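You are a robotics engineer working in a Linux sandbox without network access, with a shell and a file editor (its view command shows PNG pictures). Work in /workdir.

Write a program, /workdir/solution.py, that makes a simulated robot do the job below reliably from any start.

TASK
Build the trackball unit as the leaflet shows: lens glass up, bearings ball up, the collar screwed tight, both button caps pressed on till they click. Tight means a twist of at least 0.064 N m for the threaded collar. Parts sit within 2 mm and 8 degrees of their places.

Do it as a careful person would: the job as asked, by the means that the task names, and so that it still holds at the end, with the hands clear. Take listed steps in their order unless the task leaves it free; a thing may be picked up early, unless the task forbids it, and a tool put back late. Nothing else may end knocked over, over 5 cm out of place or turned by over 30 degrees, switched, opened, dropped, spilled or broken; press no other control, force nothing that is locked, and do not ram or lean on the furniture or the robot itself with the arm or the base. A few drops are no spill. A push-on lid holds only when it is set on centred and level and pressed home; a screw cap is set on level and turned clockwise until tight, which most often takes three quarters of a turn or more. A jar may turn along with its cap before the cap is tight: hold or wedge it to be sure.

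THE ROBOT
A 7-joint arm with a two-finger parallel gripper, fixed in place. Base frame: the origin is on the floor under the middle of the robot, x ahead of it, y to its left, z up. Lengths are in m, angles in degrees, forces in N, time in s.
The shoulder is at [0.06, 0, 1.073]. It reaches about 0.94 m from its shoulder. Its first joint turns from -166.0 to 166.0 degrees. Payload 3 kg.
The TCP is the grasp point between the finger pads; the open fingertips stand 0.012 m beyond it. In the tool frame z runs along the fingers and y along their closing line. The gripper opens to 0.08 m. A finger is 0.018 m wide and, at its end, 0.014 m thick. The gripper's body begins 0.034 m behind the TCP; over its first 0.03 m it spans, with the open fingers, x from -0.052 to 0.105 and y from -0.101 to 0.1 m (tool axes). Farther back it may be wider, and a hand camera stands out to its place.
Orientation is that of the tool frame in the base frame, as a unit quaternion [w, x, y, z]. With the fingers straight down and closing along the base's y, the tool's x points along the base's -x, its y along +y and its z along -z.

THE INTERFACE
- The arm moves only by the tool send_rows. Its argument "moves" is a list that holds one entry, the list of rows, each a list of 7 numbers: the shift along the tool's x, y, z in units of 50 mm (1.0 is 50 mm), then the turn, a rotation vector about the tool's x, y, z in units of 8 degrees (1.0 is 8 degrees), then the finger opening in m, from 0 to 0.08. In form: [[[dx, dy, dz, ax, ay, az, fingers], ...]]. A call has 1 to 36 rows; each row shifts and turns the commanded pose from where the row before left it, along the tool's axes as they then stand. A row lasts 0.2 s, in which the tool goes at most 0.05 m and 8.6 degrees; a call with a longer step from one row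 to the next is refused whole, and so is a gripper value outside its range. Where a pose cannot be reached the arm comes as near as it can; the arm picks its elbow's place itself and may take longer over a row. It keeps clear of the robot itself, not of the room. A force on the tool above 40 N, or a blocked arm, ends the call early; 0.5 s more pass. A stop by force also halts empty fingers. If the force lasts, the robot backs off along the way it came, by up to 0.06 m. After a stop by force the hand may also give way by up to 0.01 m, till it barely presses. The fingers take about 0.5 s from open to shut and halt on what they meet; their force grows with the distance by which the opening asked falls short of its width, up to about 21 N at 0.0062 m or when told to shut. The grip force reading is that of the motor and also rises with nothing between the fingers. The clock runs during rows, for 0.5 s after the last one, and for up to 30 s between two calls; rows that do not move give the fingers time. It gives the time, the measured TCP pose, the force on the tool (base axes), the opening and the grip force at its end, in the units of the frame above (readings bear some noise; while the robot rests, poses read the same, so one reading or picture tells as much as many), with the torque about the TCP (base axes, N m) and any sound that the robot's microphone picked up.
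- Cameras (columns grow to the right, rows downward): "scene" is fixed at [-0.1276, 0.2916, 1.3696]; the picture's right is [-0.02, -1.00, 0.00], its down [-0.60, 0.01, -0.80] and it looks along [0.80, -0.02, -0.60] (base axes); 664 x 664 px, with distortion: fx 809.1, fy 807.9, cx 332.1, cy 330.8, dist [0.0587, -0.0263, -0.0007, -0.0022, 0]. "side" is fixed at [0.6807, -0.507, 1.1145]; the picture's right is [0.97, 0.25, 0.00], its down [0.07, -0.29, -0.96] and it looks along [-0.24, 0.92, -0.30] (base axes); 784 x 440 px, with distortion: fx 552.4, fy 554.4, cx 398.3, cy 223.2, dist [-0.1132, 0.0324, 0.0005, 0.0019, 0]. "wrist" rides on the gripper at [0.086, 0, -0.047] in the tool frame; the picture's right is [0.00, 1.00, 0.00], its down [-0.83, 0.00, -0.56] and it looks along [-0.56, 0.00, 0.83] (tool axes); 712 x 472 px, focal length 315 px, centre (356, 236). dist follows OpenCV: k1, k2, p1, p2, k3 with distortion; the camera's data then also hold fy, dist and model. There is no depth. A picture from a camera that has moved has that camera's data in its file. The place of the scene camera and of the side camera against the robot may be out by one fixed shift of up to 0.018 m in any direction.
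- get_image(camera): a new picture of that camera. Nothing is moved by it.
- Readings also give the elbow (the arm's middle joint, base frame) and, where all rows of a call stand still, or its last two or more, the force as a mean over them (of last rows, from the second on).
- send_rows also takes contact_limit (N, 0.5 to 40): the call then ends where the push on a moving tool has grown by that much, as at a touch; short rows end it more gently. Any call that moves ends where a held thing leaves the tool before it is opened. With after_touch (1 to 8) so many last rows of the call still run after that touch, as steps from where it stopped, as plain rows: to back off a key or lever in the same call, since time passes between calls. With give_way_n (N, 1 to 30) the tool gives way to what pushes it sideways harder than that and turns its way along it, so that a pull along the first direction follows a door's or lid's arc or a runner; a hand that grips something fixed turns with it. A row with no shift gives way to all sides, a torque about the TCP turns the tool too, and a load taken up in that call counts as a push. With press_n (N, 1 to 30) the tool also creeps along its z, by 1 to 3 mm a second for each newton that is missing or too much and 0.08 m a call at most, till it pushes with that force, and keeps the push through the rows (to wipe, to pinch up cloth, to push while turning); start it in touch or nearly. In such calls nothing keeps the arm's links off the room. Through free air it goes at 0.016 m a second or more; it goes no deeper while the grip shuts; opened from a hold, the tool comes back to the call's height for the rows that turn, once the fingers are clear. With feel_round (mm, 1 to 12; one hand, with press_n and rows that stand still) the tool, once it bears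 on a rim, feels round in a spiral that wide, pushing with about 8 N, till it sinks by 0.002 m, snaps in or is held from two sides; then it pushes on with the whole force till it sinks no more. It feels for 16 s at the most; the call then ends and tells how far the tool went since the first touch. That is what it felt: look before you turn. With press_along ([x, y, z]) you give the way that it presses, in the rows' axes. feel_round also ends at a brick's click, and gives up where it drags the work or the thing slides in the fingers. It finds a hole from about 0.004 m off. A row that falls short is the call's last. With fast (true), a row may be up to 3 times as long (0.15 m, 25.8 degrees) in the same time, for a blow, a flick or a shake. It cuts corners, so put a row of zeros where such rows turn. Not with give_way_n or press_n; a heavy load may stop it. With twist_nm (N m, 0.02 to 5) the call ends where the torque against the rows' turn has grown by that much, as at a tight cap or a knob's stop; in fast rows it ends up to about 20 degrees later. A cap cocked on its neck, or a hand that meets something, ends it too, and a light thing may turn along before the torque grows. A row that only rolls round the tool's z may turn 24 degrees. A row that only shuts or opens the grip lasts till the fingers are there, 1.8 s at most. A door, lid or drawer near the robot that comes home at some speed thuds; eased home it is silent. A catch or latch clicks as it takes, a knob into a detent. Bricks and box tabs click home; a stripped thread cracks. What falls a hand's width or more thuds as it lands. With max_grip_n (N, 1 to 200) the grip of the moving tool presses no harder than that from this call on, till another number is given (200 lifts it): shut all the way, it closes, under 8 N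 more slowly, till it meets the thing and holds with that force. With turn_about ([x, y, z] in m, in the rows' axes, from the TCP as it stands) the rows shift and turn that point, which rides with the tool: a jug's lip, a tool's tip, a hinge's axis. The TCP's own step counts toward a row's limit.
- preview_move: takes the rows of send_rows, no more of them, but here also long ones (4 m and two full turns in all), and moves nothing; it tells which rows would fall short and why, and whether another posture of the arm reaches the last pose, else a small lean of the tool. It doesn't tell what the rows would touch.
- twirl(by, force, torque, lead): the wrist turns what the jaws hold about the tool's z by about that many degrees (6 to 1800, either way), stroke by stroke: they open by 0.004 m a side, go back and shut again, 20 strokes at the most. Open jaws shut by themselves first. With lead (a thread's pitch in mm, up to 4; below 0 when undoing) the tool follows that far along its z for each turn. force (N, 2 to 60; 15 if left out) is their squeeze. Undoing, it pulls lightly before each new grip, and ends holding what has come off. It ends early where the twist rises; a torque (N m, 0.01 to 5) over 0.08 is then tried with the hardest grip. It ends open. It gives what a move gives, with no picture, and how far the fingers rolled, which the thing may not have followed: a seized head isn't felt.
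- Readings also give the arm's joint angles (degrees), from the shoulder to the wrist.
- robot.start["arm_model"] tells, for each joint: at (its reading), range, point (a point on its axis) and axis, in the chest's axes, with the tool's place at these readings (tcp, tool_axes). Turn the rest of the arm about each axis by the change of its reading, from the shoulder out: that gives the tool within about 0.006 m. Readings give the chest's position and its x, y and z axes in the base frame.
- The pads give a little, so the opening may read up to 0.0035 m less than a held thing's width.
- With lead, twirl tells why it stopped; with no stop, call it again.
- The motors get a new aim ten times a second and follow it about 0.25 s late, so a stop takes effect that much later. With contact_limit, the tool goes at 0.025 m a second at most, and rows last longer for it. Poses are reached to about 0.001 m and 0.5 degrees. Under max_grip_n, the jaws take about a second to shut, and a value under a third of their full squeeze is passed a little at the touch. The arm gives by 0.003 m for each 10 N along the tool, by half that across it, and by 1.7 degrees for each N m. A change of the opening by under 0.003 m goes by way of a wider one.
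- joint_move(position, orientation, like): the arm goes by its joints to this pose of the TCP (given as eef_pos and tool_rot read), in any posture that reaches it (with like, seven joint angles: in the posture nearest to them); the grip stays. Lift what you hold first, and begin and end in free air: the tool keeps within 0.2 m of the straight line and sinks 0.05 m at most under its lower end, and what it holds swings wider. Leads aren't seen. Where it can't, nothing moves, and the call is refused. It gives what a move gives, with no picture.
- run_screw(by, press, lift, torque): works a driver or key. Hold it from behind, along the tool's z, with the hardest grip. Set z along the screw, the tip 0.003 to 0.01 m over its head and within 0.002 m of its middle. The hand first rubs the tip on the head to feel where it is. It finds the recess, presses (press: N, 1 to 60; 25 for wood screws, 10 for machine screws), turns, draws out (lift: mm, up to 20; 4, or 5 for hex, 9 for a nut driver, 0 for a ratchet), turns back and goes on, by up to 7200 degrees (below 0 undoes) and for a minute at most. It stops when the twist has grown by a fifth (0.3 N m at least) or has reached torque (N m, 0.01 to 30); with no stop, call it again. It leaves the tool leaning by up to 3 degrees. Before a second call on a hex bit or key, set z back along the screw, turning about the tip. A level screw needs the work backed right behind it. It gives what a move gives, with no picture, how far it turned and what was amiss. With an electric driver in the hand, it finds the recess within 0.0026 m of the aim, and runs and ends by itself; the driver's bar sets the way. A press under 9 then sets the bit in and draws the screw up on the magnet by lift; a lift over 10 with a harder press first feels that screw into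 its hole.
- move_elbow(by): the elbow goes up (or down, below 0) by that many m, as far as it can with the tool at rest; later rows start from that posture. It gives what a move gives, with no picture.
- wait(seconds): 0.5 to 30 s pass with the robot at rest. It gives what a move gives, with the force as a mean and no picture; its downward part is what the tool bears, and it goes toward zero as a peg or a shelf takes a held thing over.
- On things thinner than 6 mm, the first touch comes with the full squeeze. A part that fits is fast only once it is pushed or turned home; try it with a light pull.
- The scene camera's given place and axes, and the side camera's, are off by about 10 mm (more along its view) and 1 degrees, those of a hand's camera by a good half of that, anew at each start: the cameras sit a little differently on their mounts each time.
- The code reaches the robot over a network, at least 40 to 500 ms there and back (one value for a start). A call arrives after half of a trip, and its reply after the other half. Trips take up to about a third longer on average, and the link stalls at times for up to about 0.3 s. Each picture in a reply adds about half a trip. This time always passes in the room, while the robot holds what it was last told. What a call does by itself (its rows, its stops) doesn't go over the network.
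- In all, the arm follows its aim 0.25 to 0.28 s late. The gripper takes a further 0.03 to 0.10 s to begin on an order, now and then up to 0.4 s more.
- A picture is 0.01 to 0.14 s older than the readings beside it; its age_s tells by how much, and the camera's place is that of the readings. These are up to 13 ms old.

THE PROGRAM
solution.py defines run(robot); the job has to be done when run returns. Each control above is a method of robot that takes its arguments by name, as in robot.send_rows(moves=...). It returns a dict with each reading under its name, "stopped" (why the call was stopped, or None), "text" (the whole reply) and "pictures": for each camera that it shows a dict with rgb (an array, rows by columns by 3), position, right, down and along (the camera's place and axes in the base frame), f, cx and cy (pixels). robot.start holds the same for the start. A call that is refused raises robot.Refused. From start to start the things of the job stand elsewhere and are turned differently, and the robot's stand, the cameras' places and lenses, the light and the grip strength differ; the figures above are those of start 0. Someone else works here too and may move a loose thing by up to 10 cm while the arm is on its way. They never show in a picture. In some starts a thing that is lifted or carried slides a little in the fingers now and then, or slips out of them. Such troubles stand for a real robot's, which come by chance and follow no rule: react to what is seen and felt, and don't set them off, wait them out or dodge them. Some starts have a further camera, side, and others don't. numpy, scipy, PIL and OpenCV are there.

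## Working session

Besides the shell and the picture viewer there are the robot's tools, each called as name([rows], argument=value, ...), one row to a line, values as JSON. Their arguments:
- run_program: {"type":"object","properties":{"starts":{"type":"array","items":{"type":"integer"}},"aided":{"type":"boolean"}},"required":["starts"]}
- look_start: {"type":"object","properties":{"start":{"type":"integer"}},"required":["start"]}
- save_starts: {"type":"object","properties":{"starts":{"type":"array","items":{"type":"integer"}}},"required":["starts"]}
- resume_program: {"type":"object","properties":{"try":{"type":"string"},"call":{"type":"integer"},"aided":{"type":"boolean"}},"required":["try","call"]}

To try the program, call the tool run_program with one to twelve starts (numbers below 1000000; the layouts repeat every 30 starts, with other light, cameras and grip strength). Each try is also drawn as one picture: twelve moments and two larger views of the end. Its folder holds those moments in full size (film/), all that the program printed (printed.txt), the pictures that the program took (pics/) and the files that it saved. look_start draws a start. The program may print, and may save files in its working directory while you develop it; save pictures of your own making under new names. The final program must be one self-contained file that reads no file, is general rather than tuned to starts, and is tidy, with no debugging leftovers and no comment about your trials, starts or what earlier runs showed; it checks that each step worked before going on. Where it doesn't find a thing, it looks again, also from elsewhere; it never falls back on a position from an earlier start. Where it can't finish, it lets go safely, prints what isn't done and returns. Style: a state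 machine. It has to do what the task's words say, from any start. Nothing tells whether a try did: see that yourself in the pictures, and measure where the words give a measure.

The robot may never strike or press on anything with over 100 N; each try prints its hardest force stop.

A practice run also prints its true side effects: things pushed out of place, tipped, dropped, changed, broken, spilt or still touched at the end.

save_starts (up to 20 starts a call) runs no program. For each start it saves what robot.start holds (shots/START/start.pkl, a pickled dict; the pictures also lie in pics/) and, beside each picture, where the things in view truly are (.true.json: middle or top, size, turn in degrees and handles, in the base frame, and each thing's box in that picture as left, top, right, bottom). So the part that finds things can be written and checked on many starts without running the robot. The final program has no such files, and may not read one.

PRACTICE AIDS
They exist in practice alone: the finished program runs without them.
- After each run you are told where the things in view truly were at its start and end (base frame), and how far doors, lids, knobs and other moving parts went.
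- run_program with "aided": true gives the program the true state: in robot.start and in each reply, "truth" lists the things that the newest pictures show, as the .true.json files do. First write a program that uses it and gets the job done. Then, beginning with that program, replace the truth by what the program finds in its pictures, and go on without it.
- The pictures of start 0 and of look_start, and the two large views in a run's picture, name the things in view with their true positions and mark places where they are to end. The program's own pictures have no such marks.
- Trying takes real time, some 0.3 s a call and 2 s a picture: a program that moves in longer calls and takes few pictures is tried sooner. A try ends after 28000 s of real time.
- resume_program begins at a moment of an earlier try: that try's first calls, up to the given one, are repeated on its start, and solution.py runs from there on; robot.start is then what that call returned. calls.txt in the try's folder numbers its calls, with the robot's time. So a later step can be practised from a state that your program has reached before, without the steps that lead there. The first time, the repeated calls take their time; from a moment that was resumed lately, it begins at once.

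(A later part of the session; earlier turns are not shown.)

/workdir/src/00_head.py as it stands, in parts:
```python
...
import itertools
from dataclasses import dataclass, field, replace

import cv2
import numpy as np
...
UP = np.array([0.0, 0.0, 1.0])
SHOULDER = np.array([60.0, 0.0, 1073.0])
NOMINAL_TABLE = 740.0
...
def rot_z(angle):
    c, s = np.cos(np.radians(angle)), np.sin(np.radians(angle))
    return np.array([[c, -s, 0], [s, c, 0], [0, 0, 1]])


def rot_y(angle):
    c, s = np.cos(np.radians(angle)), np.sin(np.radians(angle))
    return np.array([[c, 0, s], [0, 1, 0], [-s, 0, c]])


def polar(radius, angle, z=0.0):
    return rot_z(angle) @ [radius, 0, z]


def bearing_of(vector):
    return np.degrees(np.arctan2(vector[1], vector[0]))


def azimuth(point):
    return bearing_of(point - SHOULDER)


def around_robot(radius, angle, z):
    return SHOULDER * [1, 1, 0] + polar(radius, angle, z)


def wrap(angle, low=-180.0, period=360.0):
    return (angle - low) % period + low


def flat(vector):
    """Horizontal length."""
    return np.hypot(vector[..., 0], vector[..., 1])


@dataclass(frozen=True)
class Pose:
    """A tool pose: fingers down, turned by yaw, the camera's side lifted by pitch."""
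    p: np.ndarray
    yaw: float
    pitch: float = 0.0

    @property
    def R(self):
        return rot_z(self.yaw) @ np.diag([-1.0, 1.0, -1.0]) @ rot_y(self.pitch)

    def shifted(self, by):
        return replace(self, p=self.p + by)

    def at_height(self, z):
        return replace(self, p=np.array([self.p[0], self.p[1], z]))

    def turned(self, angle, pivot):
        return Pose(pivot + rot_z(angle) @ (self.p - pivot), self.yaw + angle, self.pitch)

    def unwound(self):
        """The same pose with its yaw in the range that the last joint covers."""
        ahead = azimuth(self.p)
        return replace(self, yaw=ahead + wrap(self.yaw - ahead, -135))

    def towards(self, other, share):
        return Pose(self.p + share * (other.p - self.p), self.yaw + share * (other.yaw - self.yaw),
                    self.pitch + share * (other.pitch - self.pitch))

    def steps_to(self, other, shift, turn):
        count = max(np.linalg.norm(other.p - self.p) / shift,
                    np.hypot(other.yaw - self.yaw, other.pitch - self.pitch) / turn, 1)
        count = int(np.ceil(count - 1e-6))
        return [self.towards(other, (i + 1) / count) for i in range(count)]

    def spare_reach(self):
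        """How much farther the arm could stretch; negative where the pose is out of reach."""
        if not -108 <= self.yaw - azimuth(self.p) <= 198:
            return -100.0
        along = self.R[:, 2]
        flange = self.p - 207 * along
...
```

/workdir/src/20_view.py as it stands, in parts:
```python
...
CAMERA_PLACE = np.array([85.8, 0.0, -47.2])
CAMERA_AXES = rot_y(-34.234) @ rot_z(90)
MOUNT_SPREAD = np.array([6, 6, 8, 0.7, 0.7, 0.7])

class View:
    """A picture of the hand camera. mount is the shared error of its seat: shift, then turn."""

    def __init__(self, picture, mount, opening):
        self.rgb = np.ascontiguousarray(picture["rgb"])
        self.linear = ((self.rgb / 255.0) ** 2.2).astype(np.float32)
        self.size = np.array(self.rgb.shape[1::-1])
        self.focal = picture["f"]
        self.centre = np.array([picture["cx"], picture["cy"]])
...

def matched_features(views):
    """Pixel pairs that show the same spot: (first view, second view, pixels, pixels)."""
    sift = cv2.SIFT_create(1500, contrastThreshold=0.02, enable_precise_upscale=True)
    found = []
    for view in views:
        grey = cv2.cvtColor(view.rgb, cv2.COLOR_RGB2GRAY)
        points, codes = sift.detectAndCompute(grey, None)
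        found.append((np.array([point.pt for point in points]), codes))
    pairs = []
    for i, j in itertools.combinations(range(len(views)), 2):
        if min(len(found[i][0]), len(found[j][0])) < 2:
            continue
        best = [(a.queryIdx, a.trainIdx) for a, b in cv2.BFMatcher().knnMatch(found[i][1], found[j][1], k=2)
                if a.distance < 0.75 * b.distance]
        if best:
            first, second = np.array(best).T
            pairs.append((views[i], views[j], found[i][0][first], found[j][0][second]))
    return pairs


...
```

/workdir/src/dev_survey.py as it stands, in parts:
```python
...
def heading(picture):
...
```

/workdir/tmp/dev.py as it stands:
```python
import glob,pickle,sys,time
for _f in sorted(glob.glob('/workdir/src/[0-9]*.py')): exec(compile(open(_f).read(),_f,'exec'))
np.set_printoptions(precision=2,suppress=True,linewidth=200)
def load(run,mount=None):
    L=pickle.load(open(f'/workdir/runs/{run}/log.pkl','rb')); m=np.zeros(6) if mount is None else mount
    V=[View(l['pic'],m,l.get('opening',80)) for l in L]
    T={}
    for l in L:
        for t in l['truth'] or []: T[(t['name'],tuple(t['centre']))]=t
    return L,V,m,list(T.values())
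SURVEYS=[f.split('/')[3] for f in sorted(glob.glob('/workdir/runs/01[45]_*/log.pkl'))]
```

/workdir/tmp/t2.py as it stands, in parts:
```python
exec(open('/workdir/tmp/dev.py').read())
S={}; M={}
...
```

```bash
cd /workdir; python3 - <<'E'
s=open('src/20_view.py').read()
old=s[s.index('class View:'):s.index('def matched_features')]
new='''@dataclass
class Optics:
    """What all pictures of the hand camera share."""
    mount: np.ndarray = field(default_factory=lambda: np.zeros(6))  # error of its seat: shift, turn
    table_colour: np.ndarray = field(default_factory=lambda: np.full(3, 128.0))


class View:
    """A picture of the hand camera."""

    def __init__(self, picture, optics, opening):
        self.rgb = np.ascontiguousarray(picture["rgb"])
        self.size = np.array(self.rgb.shape[1::-1])
        self.focal = picture["f"]
        self.centre = np.array([picture["cx"], picture["cy"]])
        self.given_place = 1000 * np.asarray(picture["position"], float)
        self.given_axes = Rotation.from_matrix(
            np.array([picture["right"], picture["down"], picture["along"]]).T).as_matrix()
        self.tool_axes = self.given_axes @ CAMERA_AXES.T
        self.tcp = self.given_place - self.tool_axes @ CAMERA_PLACE
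        self.optics = optics
        self.opening = opening

    @cached_property
    def tone(self):
        """The picture with the table's colour scaled to 1."""
        return (self.rgb / self.optics.table_colour).astype(np.float32)

    @cached_property
    def linear(self):
        return self.tone ** 2.2

    @cached_property
    def colours(self):
        """Brightness, and how much redder and bluer than the table each pixel is."""
        red, green, blue = cv2.split(cv2.GaussianBlur(self.tone, (0, 0), 0.7) + 0.02)
        return green, np.log(red / green), np.log(blue / green)

    def camera(self, mount=None):
        mount = self.optics.mount if mount is None else mount
        turn = cv2.Rodrigues(np.radians(mount[3:]))[0]
        return self.given_place + self.given_axes @ mount[:3], self.given_axes @ turn

    def project(self, points, mount=None):
        place, axes = self.camera(mount)
        local = (points - place) @ axes
        return local[..., :2] / np.maximum(local[..., 2:], 1.0) * self.focal + self.centre

    def rays(self, pixels, mount=None):
        place, axes = self.camera(mount)
        local = (np.asarray(pixels, float) - self.centre) / self.focal
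        rays = np.concatenate([local, np.ones_like(local[..., :1])], -1) @ axes.T
        return place, rays / np.linalg.norm(rays, axis=-1, keepdims=True)

    def on_level(self, pixels, z):
        place, rays = self.rays(pixels)
        return place + rays * ((z - place[2]) / np.minimum(rays[..., 2:], -0.02))

    def cover(self, bodies, grow=0):
        """Mask of the pixels that these convex bodies cover."""
        mask = np.zeros(self.rgb.shape[:2], np.uint8)
        place, axes = self.camera()
        for points in bodies:
            points = points[(points - place) @ axes[:, 2] > 5]
            if len(points) > 2:
                hull = cv2.convexHull(np.clip(self.project(points), -4000, 4000).astype(np.float32))
                cv2.fillConvexPoly(mask, np.round(hull * 8).astype(np.int32), 1, shift=3)
        if grow:
            mask = cv2.dilate(mask, np.ones((2 * grow + 1, 2 * grow + 1), np.uint8))
        return mask > 0

    def open_pixels(self, bodies=()):
        """Mask of the pixels that neither the fingers nor these bodies hide."""
        fingers = [part @ self.tool_axes.T + self.tcp for part in finger_bodies(self.opening)]
        mask = ~self.cover([*fingers, *bodies], grow=2)
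        mask[:2] = mask[-2:] = mask[:, :2] = mask[:, -2:] = False
        return mask


def sample(image, pixels, smooth=cv2.INTER_LINEAR):
    """The image at these pixel positions; zero outside it."""
    grid = pixels.reshape(len(pixels), -1, 2).astype(np.float32)
    values = cv2.remap(image.astype(np.float32, copy=False), grid[..., 0], grid[..., 1], smooth)
    return values.reshape(pixels.shape[:-1] + image.shape[2:])


'''
s=s.replace(old,new); open('src/20_view.py','w').write(s)
s=open('src/00_head.py').read().replace("from dataclasses import dataclass, field, replace\n","from dataclasses import dataclass, field, replace\nfrom functools import cached_property\n"); open('src/00_head.py','w').write(s)
s=open('tmp/dev.py').read().replace("m=np.zeros(6) if mount is None else mount","m=Optics() if mount is None else mount"); open('tmp/dev.py','w').write(s)
E
cat > src/05_shapes.py <<'E'
# ---------------------------------------------------------------- shapes

def circle(radius, z, at=(0, 0), count=36):
    angles = np.arange(count) * 2 * np.pi / count
    return np.c_[at[0] + radius * np.cos(angles), at[1] + radius * np.sin(angles), np.full(count, z)]


def lathe(*profile, at=(0, 0)):
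    """Points of a body of revolution with these (radius, z) rings."""
    return np.vstack([circle(radius, z, at) for radius, z in profile])


def sphere(radius, z):
    return lathe(*[(radius * np.cos(a), z + radius * np.sin(a)) for a in np.radians(np.arange(-85, 90, 10))])


def slab(half_x, half_y, corner, *profile):
    """Points of a rounded rectangle with these (inset, z) rings."""
    rings = []
    for inset, z in profile:
        arc = circle(corner - inset, z)
        rings.append(arc + np.sign(arc.round(6)) * [half_x - corner, half_y - corner, 0])
    return np.vstack(rings)


def box(x, y, z):
    return np.array(list(itertools.product(x, y, z)), float)


def finger_bodies(opening):
    """Convex pieces of the two fingers in the tool frame."""
    inner = opening / 2
    tip = box((-9, 9), (inner - 1, inner + 14.5), (12, -8))
    shank = np.vstack([box((-9, 9), (inner + 3, inner + 16), (10,)),
                       box((-10.5, 10.5), (inner + 9, inner + 27), (-40,))])
    return [piece * [1, side, 1] for piece in (tip, shank) for side in (1, -1)]


# Edge contrasts: weights on red, green and blue by which the inside exceeds the outside.
BRIGHT = np.array([0.3, 0.6, 0.1])
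DARK = -BRIGHT
WARM = np.array([1.0, 0.0, -1.0])
RED = np.array([0.3, -0.9, -0.1])
COLD = np.array([-0.7, -0.3, 0.0])


@dataclass(eq=False)
class Kind:
    """A sort of thing, with its origin in the middle of its underside."""
    name: str
    bodies: list            # convex pieces that it is made of
    outline: list           # (convex piece, contrast) pairs whose edges show in a picture
    colour: object = None   # test on (level, redness, blueness)
    count: int = 1

    @cached_property
    def points(self):
        return np.vstack(self.bodies)

    @cached_property
    def height(self):
        return self.points[:, 2].max()

    @cached_property
    def half(self):
        return self.points[:, :2].max(0)


def simple_kind(name, body, contrast, colour, marks=(), count=1):
    return Kind(name, [body], [(body, contrast), *marks], colour, count)


PINS = [polar(17.5, angle) for angle in (30, 150)]
POCKETS = [polar(13, angle) for angle in (90, 210, 330)]
SWITCH_X = 47.0

PLATE = slab(64, 38, 16, (0, 1), (0, 14), (1.5, 16))
SWITCHES = [box((x - 4, x + 4), (-10, 10), (16, 22.3)) for x in (SWITCH_X, -SWITCH_X)]
PLUNGERS = [box((x - 1.6, x + 1.6), (-7.1, -2.9), (22.5, 23.0)) for x in (SWITCH_X, -SWITCH_X)]
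FOOT = Kind("foot", [PLATE, *SWITCHES, lathe((22, 16), (22, 24)), *[lathe((2, 24), (2, 35), at=at) for at in PINS]],
            [(PLATE, DARK)] + [(body, DARK) for body in SWITCHES] + [(body, BRIGHT) for body in PLUNGERS])
TRAY_SHELL = slab(90, 75, 7, (0, 1), (0, 13))
TRAY = Kind("tray", [TRAY_SHELL], [(slab(90, 75, 7, (0.5, 12.5)), BRIGHT)])
LEAFLET_FACE = np.array([[x, y, z] for x in (-210, 210) for y, z in ((0, 2), (150, 262))], float)
LEAFLET = Kind("leaflet", [np.vstack([LEAFLET_FACE, box((-210, 210), (0, 196), (0,))])], [(LEAFLET_FACE, BRIGHT)])

BOARD = simple_kind("board", lathe((22, 0), (22, 1.6)), COLD,
                    lambda level, red, blue: (blue > 0.3) & (red < -0.1),
                    [(circle(3.4, 1.6, at), WARM) for at in PINS])
CARRIER = simple_kind("carrier", lathe((22, 0), (22, 14)), WARM,
                      lambda level, red, blue: (abs(blue + 0.2) < 0.1) & (abs(red - 0.09) < 0.08) & (level > 0.4),
                      [(circle(6.25, 14), DARK)] + [(circle(5.25, 14, at), DARK) for at in POCKETS]
                      + [(circle(2.3, 14, at), DARK) for at in PINS])
LENS = simple_kind("lens", lathe((6, 0), (6, 13)), DARK,
                   lambda level, red, blue: (level < 0.36) | ((red < -0.15) & (red > -0.5) & (blue < 0.25)))
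BEARING = Kind("bearing", [np.vstack([lathe((5, 0), (5, 11.5)), sphere(3, 13)])],
               [(lathe((5, 0), (5, 11.5), (3.6, 13)), WARM)],
               lambda level, red, blue: (blue < -0.27) & (abs(red - 0.18) < 0.17), count=3)
BALL = simple_kind("ball", sphere(17, 17), RED, lambda level, red, blue: (red > 0.6) & (blue > -0.25))
COLLAR = simple_kind("collar", lathe((27, 0), (27, 30), (26.2, 36), (23.8, 44), (19.7, 52)), COLD,
                     lambda level, red, blue: (red < -0.45) & (blue < 0.27))
CAP_BODY = slab(9.85, 19.8, 4.1, (0, 0), (0, 10.5), (0.4, 11.4), (1.3, 11.85))
ORANGE_CAP = simple_kind("orange cap", CAP_BODY, WARM, lambda level, red, blue: (red > 0.4) & (blue < -0.3))
WHITE_CAP = Kind("white cap", [CAP_BODY], [(slab(9.85, 19.8, 4.1, (0.3, 11.2)), BRIGHT)],
                 lambda level, red, blue: (level > 1.15) & (abs(blue + 0.055) < 0.045) & (abs(red - 0.04) < 0.04))


@dataclass(eq=False)
class Thing:
    kind: Kind
    p: np.ndarray
    R: np.ndarray = field(default_factory=lambda: np.eye(3))
    score: float = 0.0

    @property
    def yaw(self):
        return bearing_of(self.R[:, 0])

    @property
    def tilt(self):
        return np.degrees(np.arccos(np.clip(self.R[2, 2], -1, 1)))

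    @property
    def middle(self):
        return self.at(UP * self.kind.height / 2)

    @property
    def bodies(self):
        return [self.at(body) for body in self.kind.bodies]

    def at(self, local):
        return local @ self.R.T + self.p

    def local(self, points):
        return (points - self.p) @ self.R

    def moved(self, shift=0.0, turn=np.eye(3)):
        """Shifted, and turned about its middle."""
        return replace(self, p=self.middle + shift + turn @ (self.p - self.middle), R=turn @ self.R)


def resting(kind, xy, floor, R):
    """A thing with its middle over xy that rests on this level."""
    thing = Thing(kind, np.zeros(3), R)
    lowest = thing.at(kind.points)[:, 2].min()
    return thing.moved(np.array([*(xy[:2] - thing.middle[:2]), floor - lowest]))


E
cat > src/25_fit.py <<'E'
# ---------------------------------------------------------------- fitting outlines to edges

def silhouette(view, body, spacing):
    """Points along the outline of a convex body, with their outward normals in the picture."""
    pixels = view.project(body)
    first = cv2.convexHull(pixels.astype(np.float32), returnPoints=False).ravel()
    second = np.roll(first, -1)
    sides = pixels[second] - pixels[first]
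    lengths = np.maximum(np.linalg.norm(sides, axis=1), 1e-9)
    ends = np.cumsum(lengths)
    count = int(np.clip(ends[-1] / spacing, 12, 160))
    marks = (np.arange(count) + 0.5) * ends[-1] / count
    side = np.searchsorted(ends, marks)
    back = ((ends[side] - marks) / lengths[side])[:, None]
    normals = np.c_[sides[:, 1], -sides[:, 0]] / lengths[:, None]
    normals *= np.sign((normals * (pixels[first] - pixels[first].mean(0))).sum(1))[:, None]
    return body[first[side]] * back + body[second[side]] * (1 - back), normals[side]


def nearest_edges(view, pixels, normals, contrast, reach):
    """How far along each normal the edge lies, and how clear it is (0 to 1)."""
    steps = np.arange(-reach - 1, reach + 1.01, 0.25)
    line = pixels[:, None] + steps[:, None] * normals[:, None]
    beside = 0.7 * normals[:, None, ::-1] * [1, -1]
    profile = sum(sample(view.linear, line + k * beside, cv2.INTER_CUBIC) for k in (-1, 0, 1)) / 3
    slope = -4 * ndimage.gaussian_filter1d((profile * contrast[:, None]).sum(2), 2.5, axis=1, order=1)
    clarity = slope / (ndimage.gaussian_filter1d(profile.mean(2), 4, axis=1) + 0.03)
    peaks = (slope >= np.roll(slope, 1, 1)) & (slope >= np.roll(slope, -1, 1))
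    peaks[:, :3] = peaks[:, -3:] = False
    merit = peaks * np.sqrt(np.maximum(clarity, 0) * np.maximum(slope, 0)) * np.exp(-0.8 * (steps / reach) ** 2)
    rows, best = np.arange(len(pixels)), np.clip(merit.argmax(1), 1, len(steps) - 2)
    before, peak, after = (slope[rows, best + k] for k in (-1, 0, 1))
    offsets = steps[best] + np.clip((before - after) / np.minimum(before - 2 * peak + after, -1e-9) / 8, -0.25, 0.25)
    return offsets, (merit[rows, best] > 0) * np.clip(clarity[rows, best] / 0.08 - 0.25, 0, 1)


def edge_evidence(view, thing, visible, reach):
    """Visible outline points of a thing: (points, normals, offsets of the edges, their clarity)."""
    found = [(*silhouette(view, thing.at(body), 2.5), contrast) for body, contrast in thing.kind.outline]
    points, normals = (np.vstack([entry[k] for entry in found]) for k in (0, 1))
    contrast = np.vstack([np.tile(entry[2], (len(entry[0]), 1)) for entry in found])
    pixels = view.project(points)
    shown = sample(visible, pixels) > 0.99
    if not shown.any():
        return np.zeros((0, 3)), np.zeros((0, 2)), np.zeros(0), np.zeros(0)
    return points[shown], normals[shown], *nearest_edges(view, pixels[shown], normals[shown], contrast[shown], reach)


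def freedoms(shifts=(), turns=()):
    """Ways in which a thing may differ from its guess, each as long as it is likely to go."""
    return np.array([[*shift, 0, 0, 0] for shift in shifts] + [[0, 0, 0, *turn] for turn in turns], float)


ON_LEVEL = freedoms([(20, 0, 0), (0, 20, 0)], [(0, 0, 20)])
UPRIGHT = freedoms(20 * np.eye(3), [(0, 0, 20)])
ANYHOW = freedoms(20 * np.eye(3), 20 * np.eye(3))


def displaced(thing, motion):
    return thing.moved(motion[:3], cv2.Rodrigues(np.radians(motion[3:]))[0])


def edge_equations(view, thing, visible, reach, ways, with_mount=False):
    """Linear equations that pull the outline onto its edges, with robust weights."""
    points, normals, offsets, clarity = edge_evidence(view, thing, visible, reach)
    pixels = view.project(points)
    columns = [view.project(points + 1e-3 * (way[:3] + np.cross(np.radians(way[3:]), points - thing.middle)))
               for way in ways]
    if with_mount:
        columns += [view.project(points, view.optics.mount + 1e-3 * way) for way in np.diag(MOUNT_SPREAD)]
    slopes = np.array([((column - pixels) * normals).sum(1) * 1e3 for column in columns]).T
    return slopes, offsets, clarity


def robust_step(slopes, offsets, clarity, gone, scale):
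    """Least-squares step that discounts stray edges; gone is how far the unknowns are from their guess."""
    step = np.zeros(len(gone))
    for width in (3 * scale, scale, scale, scale):
        weights = clarity / (1 + ((offsets - slopes @ step) / width) ** 2)
        step = np.linalg.solve((slopes.T * weights) @ slopes + np.eye(len(gone)), (slopes.T * weights) @ offsets - gone)
    return step


def fit(views, guess, ways=ON_LEVEL, reaches=(5, 3, 2, 2), hidden_by=()):
    """Moves a thing until its outline lies on the edges; its score is the share that then does."""
    masks = [view.open_pixels(hidden_by) for view in views]
    thing, gone = guess, np.zeros(len(ways))
    for reach in reaches:
        equations = [edge_equations(view, thing, mask, reach, ways) for view, mask in zip(views, masks)]
        gone = gone + robust_step(*map(np.concatenate, zip(*equations)), gone, max(0.3, reach / 6))
        thing = displaced(guess, gone @ ways)
    evidence = [edge_evidence(view, thing, mask, 2)[2:] for view, mask in zip(views, masks)]
    offsets, clarity = map(np.concatenate, zip(*evidence))
    return replace(thing, score=(clarity * np.exp(-(offsets / 0.9) ** 2)).sum() / max(len(offsets), 12))


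def best_fit(views, guesses, **options):
    return max((fit(views, guess, **options) for guess in guesses), key=lambda thing: thing.score)


def calibrate_on_edges(views, things, hidden_by):
    """Refines the camera's seat together with these upright things; returns the things."""
    mount, things, size = views[0].optics.mount, list(things), len(UPRIGHT)
    for reach in (5, 4, 3, 2, 2, 2):
        equations = []
        for view, (k, thing) in itertools.product(views, enumerate(things)):
            mask = view.open_pixels(hidden_by(view, thing))
            slopes, offsets, clarity = edge_equations(view, thing, mask, reach, UPRIGHT, with_mount=True)
            wide = np.zeros((len(slopes), size * len(things) + 6))
            wide[:, size * k:size * (k + 1)], wide[:, -6:] = slopes[:, :size], slopes[:, size:]
            equations.append((wide, offsets, clarity))
        gone = np.r_[np.zeros(size * len(things)), mount / MOUNT_SPREAD]
        step = robust_step(*map(np.concatenate, zip(*equations)), gone, max(0.3, reach / 6))
        things = [displaced(thing, way @ UPRIGHT) for thing, way in zip(things, step[:-6].reshape(-1, size))]
        mount += step[-6:] * MOUNT_SPREAD
    return things


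E
cat >> tmp/dev.py <<'E'
def draw(view,things,crop=None,size=480,fingers=False):
    im=view.rgb[:,:,::-1].copy()
    if crop is None: A=np.array([[1.,0,0],[0,1,0]]); out=im
    else:
        c=view.project(things[0].middle); k=size/2/crop; A=np.array([[k,0,size/2-k*c[0]],[0,k,size/2-k*c[1]]]); out=cv2.warpAffine(im,A,(size,size),flags=cv2.INTER_CUBIC)
    B=[t.at(b) for t in things for b,_ in t.kind.outline]
    if fingers: B+=[b@view.tool_axes.T+view.tcp for b in finger_bodies(view.opening)]
    for b in B:
        for u in view.project(silhouette(view,b,2.5)[0]):
            u=A@[*u,1]
            if abs(u).max()<3000: cv2.circle(out,tuple((u*16).astype(int)),14,(255,0,255),-1,cv2.LINE_AA,4)
    return out
def sheet(ims,n,name='a'):
    ims=list(ims)
    while len(ims)%n: ims.append(ims[0]*0)
    cv2.imwrite(f'/workdir/tmp/{name}.png',np.vstack([np.hstack(ims[i:i+n]) for i in range(0,len(ims),n)]))
E
cat > tmp/t3.py <<'E'
exec(open('/workdir/tmp/dev.py').read())
L,V,o,T=load('004_start0')
print([l['tag'] for l in L])
o.table_colour=np.median(V[0].rgb[:100].reshape(-1,3),0); print(o.table_colour)
G=lambda n:[v for l,v in zip(L,V) if l['tag']==n]
o.mount[:]=[2.6,.6,4.2,-.2,.1,-.7]
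for v,op in zip(V[-5:],(80,45,20,10,0)): v.opening=op
foot=Thing(FOOT,np.array([545,311,740.]),rot_z(-52))
t=time.time(); foot,=calibrate_on_edges(G('foot'),[foot],lambda v,t:[]); print(o.mount,foot.p,foot.yaw,time.time()-t)
ims=[draw(G('foot')[i],[foot],170) for i in (0,3)]
for n,k,p,y,c in (('carrier',CARRIER,[651,224,740],173,80),('board',BOARD,[435,516,753],-22,80),('bb',BEARING,[420,270,740],0,35),('lens',LENS,[408,433,744],0,35),('cap',ORANGE_CAP,[641,374,740],42,70),('collar',COLLAR,[718,269,740],0,110)):
    t=time.time(); th=fit(G(n),Thing(k,np.array(p,float),rot_z(y)),UPRIGHT); print(n,th.p,round(th.yaw,1),round(th.score,2),round(time.time()-t,2),[ (fit([v],th).p-th.p)[:2].round(2).tolist() for v in G(n)])
    ims.append(draw(G(n)[0],[th],c))
print([ (fit([v],foot).p-foot.p)[:2].round(2).tolist() for v in G('foot')], fit(G('foot'),foot).score)
sheet(ims,4)
sheet([draw(V[i],[],fingers=True)[280:] for i in (-5,-4,-3,-2)],2,'b')
E
python3 tmp/t3.py
```

```text
['foot', 'foot', 'foot', 'foot', 'foot', 'foot', 'foot', 'foot', 'carrier', 'carrier', 'carrier', 'carrier', 'carrier', 'carrier', 'carrier', 'carrier', 'board', 'board', 'board', 'board', 'board', 'board', 'board', 'board', 'bb', 'bb', 'bb', 'lens', 'lens', 'lens', 'cap', 'cap', 'cap', 'collar', 'collar', 'collar', 'fingers', 'fingers', 'fingers', 'fingers', 'fingers']
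[115. 122. 119.]
[ 3.22  1.03  3.6  -0.12 -0.1  -0.31] [545.34 310.88 740.49] -52.4937567235888 0.3133053779602051
carrier [651.18 223.87 740.23] 172.7 0.81 0.24 [[0.03, 0.03], [0.15, -0.01], [-0.1, 0.17], [-0.18, 0.04], [-0.1, -0.06], [0.09, 0.01], [-0.14, -0.2], [0.29, -0.01]]
board [434.92 515.62 753.13] -22.2 0.9 0.22 [[0.07, -0.02], [0.08, 0.01], [0.16, 0.27], [-0.21, -0.05], [0.09, 0.02], [-0.15, 0.01], [-0.13, -0.08], [0.17, -0.07]]
bb [420.11 270.75 740.61] 0.6 0.58 0.07 [[0.09, 0.1], [0.24, -0.01], [-0.35, -0.23]]
lens [407.42 432.82 744.57] -22.2 0.82 0.06 [[0.2, 0.04], [0.51, 0.28], [-0.09, 0.07]]
cap [641.23 374.43 740.46] 41.3 0.88 0.07 [[-0.0, -0.09], [0.07, 0.1], [0.01, 0.04]]
collar [717.93 269.49 740.51] 2.9 0.64 0.1 [[0.3, 0.04], [-0.15, -0.07], [0.09, -0.08]]
[[-0.06, 0.09], [-0.1, -0.29], [-0.05, 0.09], [0.01, 0.1], [0.09, 0.18], [-0.0, -0.03], [0.1, -0.08], [0.01, -0.08]] 0.8196892480066142
```

View /workdir/tmp/a.png

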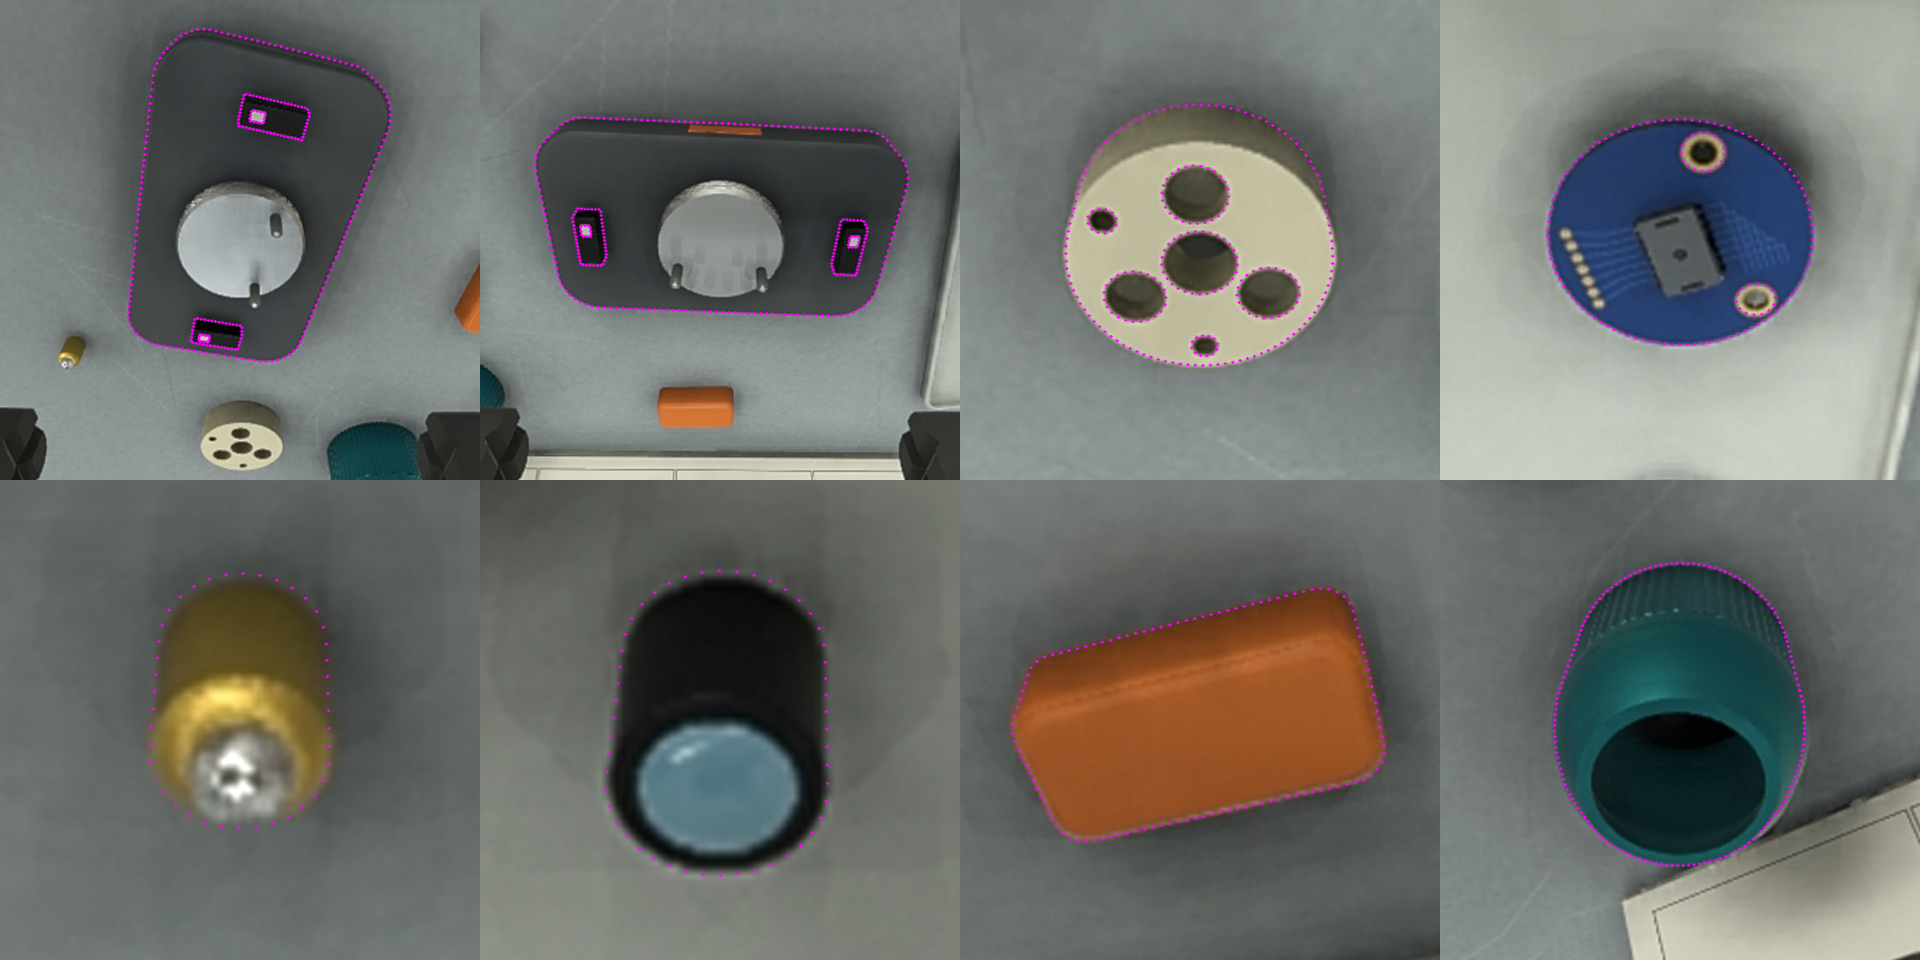

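View /workdir/tmp/b.png

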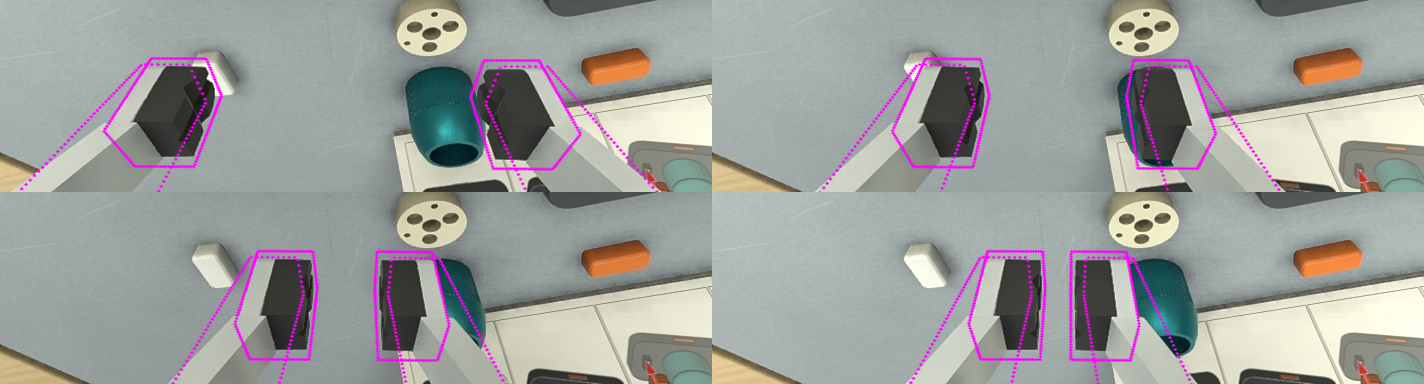

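```bash
cd /workdir; cat > src/30_find.py <<'E'
# ---------------------------------------------------------------- finding things

def work_heading(picture):
    """The direction in which a fixed camera sees the coloured parts, or None."""
    hue, purity, value = cv2.split(cv2.cvtColor(cv2.GaussianBlur(picture["rgb"], (3, 3), 0), cv2.COLOR_RGB2HSV))
    blue = (hue > 100) & (hue < 125) & (purity > 130) & (value > 45)
    red = ((hue < 4) | (hue > 172)) & (purity > 150) & (value > 70)
    orange = (hue > 6) & (hue < 16) & (purity > 160) & (value > 100)
    place, headings = 1000 * np.asarray(picture["position"]), []
    for rows, columns in map(np.nonzero, (blue, red, orange)):
        rays = np.c_[columns - picture["cx"], rows - picture["cy"], np.full(len(rows), picture["f"])]
        rays = rays @ np.array([picture["right"], picture["down"], picture["along"]])
        spots = place + rays * (NOMINAL_TABLE - place[2]) / np.minimum(rays[:, 2:], -1) - SHOULDER
        spots = spots[abs(flat(spots) - 720) < 380]
        if len(spots) > 20:
            headings.append(np.median(bearing_of(spots.T)))
    return np.mean(headings) if headings else None


def commonest_colour(views):
    """The colour of the table: the bright grey that fills most of these pictures."""
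    pixels = np.vstack([view.rgb[view.open_pixels()][::7] for view in views]).astype(float)
    counts = ndimage.gaussian_filter1d(np.bincount(pixels[:, 1].astype(int), minlength=256) * np.arange(256.0), 5)
    return np.median(pixels[abs(pixels[:, 1] - counts.argmax()) < 10], axis=0)


def find_leaflet(views, spots, table):
    """The leaflet's stand, from printed spots on its leaning face."""
    spots = spots[(spots[:, 2] > table + 25) & (spots[:, 2] < table + 270) & (flat(spots - SHOULDER) < 1300)]
    if len(spots) < 8:
        return None
    lean, best = LEAFLET_FACE[1, 1] / LEAFLET_FACE[1, 2], np.zeros((0, 3))
    for turn in azimuth(np.median(spots, axis=0)) - 90 + np.arange(-60, 60.0):
        local = spots @ rot_z(turn) - lean * (spots[:, 2:] - table) * [0, 1, 0]
        alike = abs(local[:, None, 1] - local[None, :, 1]) < 3
        if alike.sum(1).max() > len(best):
            yaw, best = turn, local[alike[alike.sum(1).argmax()]]
    if len(best) < 8:
        return None
    guesses = [Thing(LEAFLET, rot_z(yaw) @ [x, best[:, 1].mean(), table], rot_z(yaw))
               for x in np.median(best[:, 0]) + np.arange(-200, 200, 4)]
    heights = np.arange(10, 150, 5.0)
    inside, outside = (np.vstack([np.c_[np.full_like(heights, side * x), lean * heights, heights] for side in (1, -1)])
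                       for x in (206, 214))
    masks = [view.open_pixels() for view in views]

    def side_contrast(guess):
        total = 0
        for view, mask in zip(views, masks):
            a, b = view.project(guess.at(inside)), view.project(guess.at(outside))
            step = sample(view.colours[0], a) - sample(view.colours[0], b)
            total += (np.clip(step, -0.15, 0.15) * (sample(mask, a) * sample(mask, b) > 0.99)).sum()
        return total

    return fit(views, max(guesses, key=side_contrast), reaches=(6, 4, 2))


class TopView:
    """The pictures merged into one seen from straight above, for things at one level."""
    CELL = 2.0

    def __init__(self, views, middle, z, hidden_by):
        ticks = np.arange(-540, 540, self.CELL)
        x, y = np.meshgrid(middle[0] + ticks, middle[1] + ticks)
        self.points = np.dstack([x, y, np.full_like(x, z)])
        layers = []
        for view in views:
            pixels = view.project(self.points)
            seen = sample(view.open_pixels(hidden_by), pixels) > 0.99
            layers.append(np.where(seen, sample(view.colours[0], pixels), np.inf))
        seen = np.isfinite(layers).sum(0)
        level = np.take_along_axis(np.sort(layers, axis=0), seen[None] // 2 % len(views), 0)[0]
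        self.seen = seen > 0
        self.level = np.where(self.seen, level, 1).astype(np.float32)

    def rectangles(self, kind, sign, floor):
        """Likely places of a rectangular thing that is brighter (sign 1) or darker (-1) than the table."""
        ticks = np.arange(-66, 67) * self.CELL
        grid = np.dstack([*np.meshgrid(ticks, ticks), np.zeros((len(ticks),) * 2)])
        image, found = sign * np.log(np.clip(self.level, 0.55, 1.4)), []
        for yaw in range(0, 180, 4):
            beyond = abs(grid @ rot_z(yaw))[..., :2] - kind.half
            edge, response = beyond.max(2), []
            for axis, side in itertools.product((0, 1), (1, -1)):
                here = (beyond.argmax(2) == axis) & (side * (grid @ rot_z(yaw))[..., axis] > 0)
                inner, outer = here & (abs(edge + 11) < 5), here & (abs(edge - 11) < 5)
                response.append(cv2.filter2D(image, -1, inner / inner.sum() - outer / outer.sum()))
            response = np.mean(response, axis=0) + np.min(response, axis=0)
            cell = np.unravel_index(response.argmax(), response.shape)
            found.append((response[cell], resting(kind, self.points[cell], floor, rot_z(yaw))))
        return [thing for _, thing in sorted(found, key=lambda entry: -entry[0])[:3]]


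def blobs(view, kind, visible):
    """Masks of the patches that have this kind's colour, with their holes filled."""
    mask = (kind.colour(*view.colours) & visible).astype(np.uint8)
    mask = cv2.morphologyEx(mask, cv2.MORPH_CLOSE, np.ones((3, 3), np.uint8))
    contours = cv2.findContours(mask, cv2.RETR_CCOMP, cv2.CHAIN_APPROX_NONE)
    for contour, links in zip(contours[0], contours[1][0] if contours[0] else ()):
        if links[3] < 0 and len(contour) >= 10:
            yield mask, contour[:, 0]


def lying(heading):
    """The axes of a round part that lies on its side with its top toward this heading."""
    return rot_z(heading) @ rot_y(90)


def hole_pattern_yaw(view, thing):
    """The yaw of the board or the carrier, from its two pin holes."""
    top = 1.6 if thing.kind is BOARD else thing.kind.height
    holes = np.vstack([circle(3.0 if thing.kind is BOARD else 1.0, top, at, 10) for at in PINS])
    yaws = np.arange(0, 360, 2.0)
    pixels = view.project(np.array([thing.p + holes @ rot_z(yaw).T for yaw in yaws]))
    if thing.kind is BOARD:
        return yaws[sample(view.colours[1], pixels).reshape(len(yaws), 2, -1).mean(2).min(1).argmax()]
    pockets = np.vstack([circle(2.5, top, at, 7) for at in POCKETS])
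    more = view.project(np.array([thing.p + pockets @ rot_z(yaw).T for yaw in yaws]))
    return yaws[(sample(view.colours[0], pixels).mean(1) + sample(view.colours[0], more).mean(1)).argmin()]


def postures(view, kind, contour, floor_at):
    """Guesses of how a thing of this kind may rest where this patch shows."""
    centre = cv2.minAreaRect(contour)[0]
    floor = floor_at(kind, view.on_level(centre, floor_at(kind, None) + 10))
    place = view.on_level(centre, floor + kind.height / 2)
    upright = resting(kind, place, floor, np.eye(3))
    if kind in (BOARD, CARRIER):
        upright = fit([view], upright, reaches=(4,))
        return [resting(kind, upright.p, floor, rot_z(hole_pattern_yaw(view, upright)))]
    if kind in (ORANGE_CAP, WHITE_CAP):
        level = floor + (11 if kind is WHITE_CAP else 7)
        spots = view.on_level(contour, level)
        long_way = np.linalg.svd(spots - spots.mean(0), full_matrices=False)[2][0]
        return [resting(kind, view.on_level(centre, level), floor, rot_z(bearing_of(long_way) + 90))]
    if kind in (LENS, BEARING):
        place = view.on_level(centre, floor + kind.half[0])
        return [upright] + [resting(kind, place, floor, lying(heading)) for heading in range(0, 360, 45)]
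    return [upright]


def patch_match(view, thing, mask, visible):
    """How well a thing's outline is filled by its colour and surrounded by something else."""
    body = [thing.at(thing.kind.outline[0][0])]
    inside, near = view.cover(body), view.cover(body, grow=5)
    rim = near & ~view.cover(body, grow=2) & visible
    shown = (inside & visible).sum() / max(inside.sum(), 1)
    if not rim.any() or not shown:
        return 0.0
    return min(1, shown / 0.8) * min(1, mask[inside & visible].mean() / 0.65) * (1 - mask[rim].mean())


def sightings(view, kind, floor_at, hidden_by):
    """The things of this kind that a picture shows, each scored from 0 to 1."""
    visible, found = view.open_pixels(hidden_by), []
    for mask, contour in blobs(view, kind, visible):
        place = view.on_level(contour.mean(0), floor_at(kind, None) + kind.height / 2)
        expected = view.project(resting(kind, place, floor_at(kind, None), np.eye(3)).at(kind.points))
        share = cv2.contourArea(cv2.convexHull(contour)) / cv2.contourArea(cv2.convexHull(expected.astype(np.float32)))
        if not 0.3 < share < 2.2 or flat(place - SHOULDER) > 1000:
            continue
        thing = best_fit([view], postures(view, kind, contour, floor_at), reaches=(3, 2), hidden_by=hidden_by)
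        thing.score *= patch_match(view, thing, mask, visible)
        found.append(thing)
    return sorted(found, key=lambda thing: -thing.score)


E
cat > tmp/t4.py <<'E'
exec(open('/workdir/tmp/dev.py').read())
M=pickle.load(open('/workdir/tmp/mounts.pkl','rb'))
NM={'board':'board','carrier':'carrier','lens':'barrel','bearing':'unit','ball':'red ball','collar':'collar','orange cap':'cap','white cap':'cap','foot':'foot','tray':'tray'}
def err(t,T):
    c=[np.array(x['centre'])*1000 for x in T if NM[t.kind.name] in x['name']]
    return min([flat(t.middle-x) for x in c]+[999])
ims=[]
for r in SURVEYS[int(sys.argv[1]):int(sys.argv[2])]:
    L,V,o,T=load(r); o.mount[:],P=M[r]; t0=time.time()
    o.table_colour=commonest_colour(V[3:])
    lf=find_leaflet(V,P,740); tl=[t for t in T if t['name']=='leaflet'][0]
    print(r,o.table_colour,'leaf',(lf.at(np.array([0,96.5,0]))-np.array(tl['centre'])*1000)[:2].round(1),round(lf.yaw-tl['yaw'],1),round(lf.score,2),end=' ')
    tv=TopView(V,around_robot(680,azimuth(lf.p),0),752,lf.bodies)
    foot=best_fit(V,[g.moved(0,rot_z(a)) for g in tv.rectangles(FOOT,-1,740) for a in (0,180)],hidden_by=lf.bodies,reaches=(4,2))
    tray=best_fit(V,tv.rectangles(TRAY,1,740),hidden_by=lf.bodies+foot.bodies,reaches=(4,2))
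    for t in (foot,tray): print(t.kind.name,round(err(t,T),1),round(wrap(t.yaw-[x['yaw'] for x in T if NM[t.kind.name] in x['name']][0]),1),round(t.score,2),end=' ')
    print(round(time.time()-t0,1))
    def floor_at(kind,p):
        if p is None or (abs(tray.local(p)[:2])>TRAY.half).any(): return 740
        return 753 if kind is BOARD else 744
    hid=lf.bodies+foot.bodies; allt=[lf,foot,tray]
    for k in (BOARD,COLLAR,BALL,CARRIER,ORANGE_CAP,WHITE_CAP,BEARING,LENS):
        S=[s for v in V for s in sightings(v,k,floor_at,hid)]
        good=sorted([round(s.score*100) for s in S if err(s,T)<8])[::-1]; bad=sorted([round(s.score*100) for s in S if err(s,T)>=8])[::-1]
        print('   ',k.name,good,'BAD',bad[:4],end='')
        S=[s for s in S if err(s,T)<8]
        if S and k.count==1:
            b=max(S,key=lambda s:s.score); allt.append(b); hid=hid+b.bodies
    print(' ',round(time.time()-t0,1))
    ims.append(draw(V[5],allt))
sheet(ims,3)
E
python3 tmp/t4.py 0 9
```

```text
014_start31 [115. 116. 115.] leaf [ -27.  -310.7] -46.3 0.09 foot 3.0 -177.3 0.3 tray 934.5 66.9 0.62 4.7
    board [] BAD [68, 63, 48, 47]    collar [] BAD []    ball [] BAD []    carrier [82, 81, 80, 79, 79, 75] BAD [11, 9, 8, 6]    orange cap [9] BAD []    white cap [] BAD [49, 15]    bearing [79, 71, 58, 55, 54, 54, 54, 49, 49, 48, 47, 47, 47, 46, 45, 42, 35, 33, 26] BAD []    lens [90, 86, 78] BAD [46, 29, 25, 19]  6.9
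014_start32 [123. 134. 140.] leaf [3.3 2.9] -0.2 0.61 foot 1.6 -2.5 0.44 tray 876.2 88.0 0.65 4.6
    board [] BAD [67, 63, 50, 48]    collar [92, 81, 45] BAD [21, 12]    ball [59, 59, 58, 57, 56] BAD []    carrier [87, 84, 80, 79, 78] BAD [9, 5, 3, 2]    orange cap [61, 60, 59, 54, 53, 51] BAD []    white cap [96, 91, 89, 84] BAD [1, 1]    bearing [81, 74, 74, 69, 67, 66, 66, 65, 59, 58, 55, 51, 50, 46, 46, 33] BAD []    lens [93, 93, 92, 90, 90, 82] BAD [79, 24, 17, 13]  6.5
015_start30 [127. 122. 117.] leaf [3.5 0.8] -0.2 0.56 foot 0.5 -0.0 0.7 tray 3.8 -179.6 0.4 5.0
    board [96, 92, 91, 31, 24] BAD []    collar [92, 78, 72, 46] BAD [34]    ball [53, 46, 44] BAD []    carrier [93, 89, 87, 87, 70] BAD [3, 2, 0]    orange cap [80, 76, 75, 58, 55] BAD []    white cap [93, 83] BAD [40]    bearing [67, 64, 63, 60, 51, 45, 44, 41, 36] BAD []    lens [84, 81, 72, 55] BAD [26, 15, 15, 13]  6.3
015_start33 [112. 118. 122.] leaf [2.  2.5] -0.2 0.5 foot 0.2 0.3 0.56 tray 873.2 87.1 0.41 6.0
    board [33] BAD [64, 57, 41, 41]    collar [88, 85, 48] BAD [11]    ball [89, 85, 81, 81] BAD []    carrier [81, 81, 80] BAD [4, 1]    orange cap [79, 51, 49, 33] BAD []    white cap [90, 90, 89, 87, 85] BAD [7]    bearing [67, 65, 56, 55, 54, 54, 53, 50, 47, 45, 45, 40, 38, 36, 24] BAD []    lens [95, 83, 83] BAD [20, 17, 16, 15]  7.6
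015_start34 [116. 120. 120.] leaf [2.4 1.7] -0.0 0.31 foot 0.4 0.7 0.5 tray 838.1 92.1 0.36 5.8
    board [42, 42, 37] BAD [61, 59]    collar [91, 89, 77, 57] BAD [7]    ball [70, 65, 54, 54] BAD []    carrier [84, 81] BAD [6, 4, 3, 3]    orange cap [64, 57] BAD []    white cap [94, 64] BAD [29, 2, 1, 0]    bearing [76, 73, 61, 58, 56, 54, 46, 46, 44, 44, 35, 33] BAD [39]    lens [99, 98, 94, 94, 91, 86, 67] BAD [40, 25, 19, 14]  7.1
015_start35 [128. 141. 146.] leaf [0.3 2.2] 0.5 0.39 foot 0.2 -0.3 0.56 tray 536.5 111.9 0.03 4.5
    board [46, 42, 34] BAD [45]    collar [92, 87, 53, 23] BAD []    ball [70, 68, 54, 53, 47] BAD []    carrier [81, 80, 79] BAD [5]    orange cap [78, 75, 61, 54, 42] BAD []    white cap [94, 93, 93] BAD [34, 3, 3]    bearing [53, 48, 48, 47, 47, 45, 43, 42, 37, 37, 36, 30, 24] BAD [42]    lens [98, 95, 95, 93] BAD [28, 12, 12, 5]  5.6
015_start36 [116. 120. 120.] leaf [3.4 2.9] -0.3 0.58 foot 0.1 -0.2 0.67 tray 879.0 89.8 0.56 4.5
    board [42] BAD [65, 61, 44, 32]    collar [90, 84, 56, 35] BAD [39]    ball [84, 84, 84, 78, 40] BAD []    carrier [88, 87, 84] BAD [2]    orange cap [60] BAD [26, 8]    white cap [94, 91, 77] BAD [36, 11]    bearing [73, 72, 71, 68, 66, 64, 62, 62, 60, 56, 55, 54, 49, 47, 38] BAD [22]    lens [98, 98, 93, 91, 89] BAD [80, 18, 18, 15]  5.6
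015_start41 [135. 141. 150.] leaf [2.5 1.9] 0.0 0.56 foot 4.1 -0.1 0.43 tray 894.2 92.5 0.53 4.3
    board [] BAD [67, 65, 49, 45]    collar [89, 89] BAD [14]    ball [57, 53, 51, 48] BAD [24, 10]    carrier [82, 79, 76] BAD [6, 2]    orange cap [79, 74, 73] BAD []    white cap [94, 17] BAD [1]    bearing [76, 70, 69, 63, 61, 59, 58, 52, 52, 51, 50, 43, 38, 34, 33] BAD []    lens [97, 96, 95, 95, 94, 90] BAD [32, 31, 29, 24]  5.8
015_start43 [145. 152. 152.] leaf [3.5 2.1] -0.1 0.67 foot 0.6 0.2 0.75 tray 684.6 118.7 0.13 5.8
    board [47] BAD [66, 66, 44, 40]    collar [91, 80, 33] BAD []    ball [64, 61, 55, 54, 52] BAD []    carrier [92, 82, 80, 79, 78, 78, 74] BAD [7, 4, 3, 3]    orange cap [84, 64, 58, 55, 47] BAD []    white cap [96, 95, 94, 90, 89, 81] BAD [9]    bearing [75, 58, 57, 54, 49, 48, 48, 45, 44, 44, 41, 39, 34, 33, 26] BAD []    lens [97, 97, 97, 94, 92, 86] BAD [14, 11, 11, 10]  7.9
```

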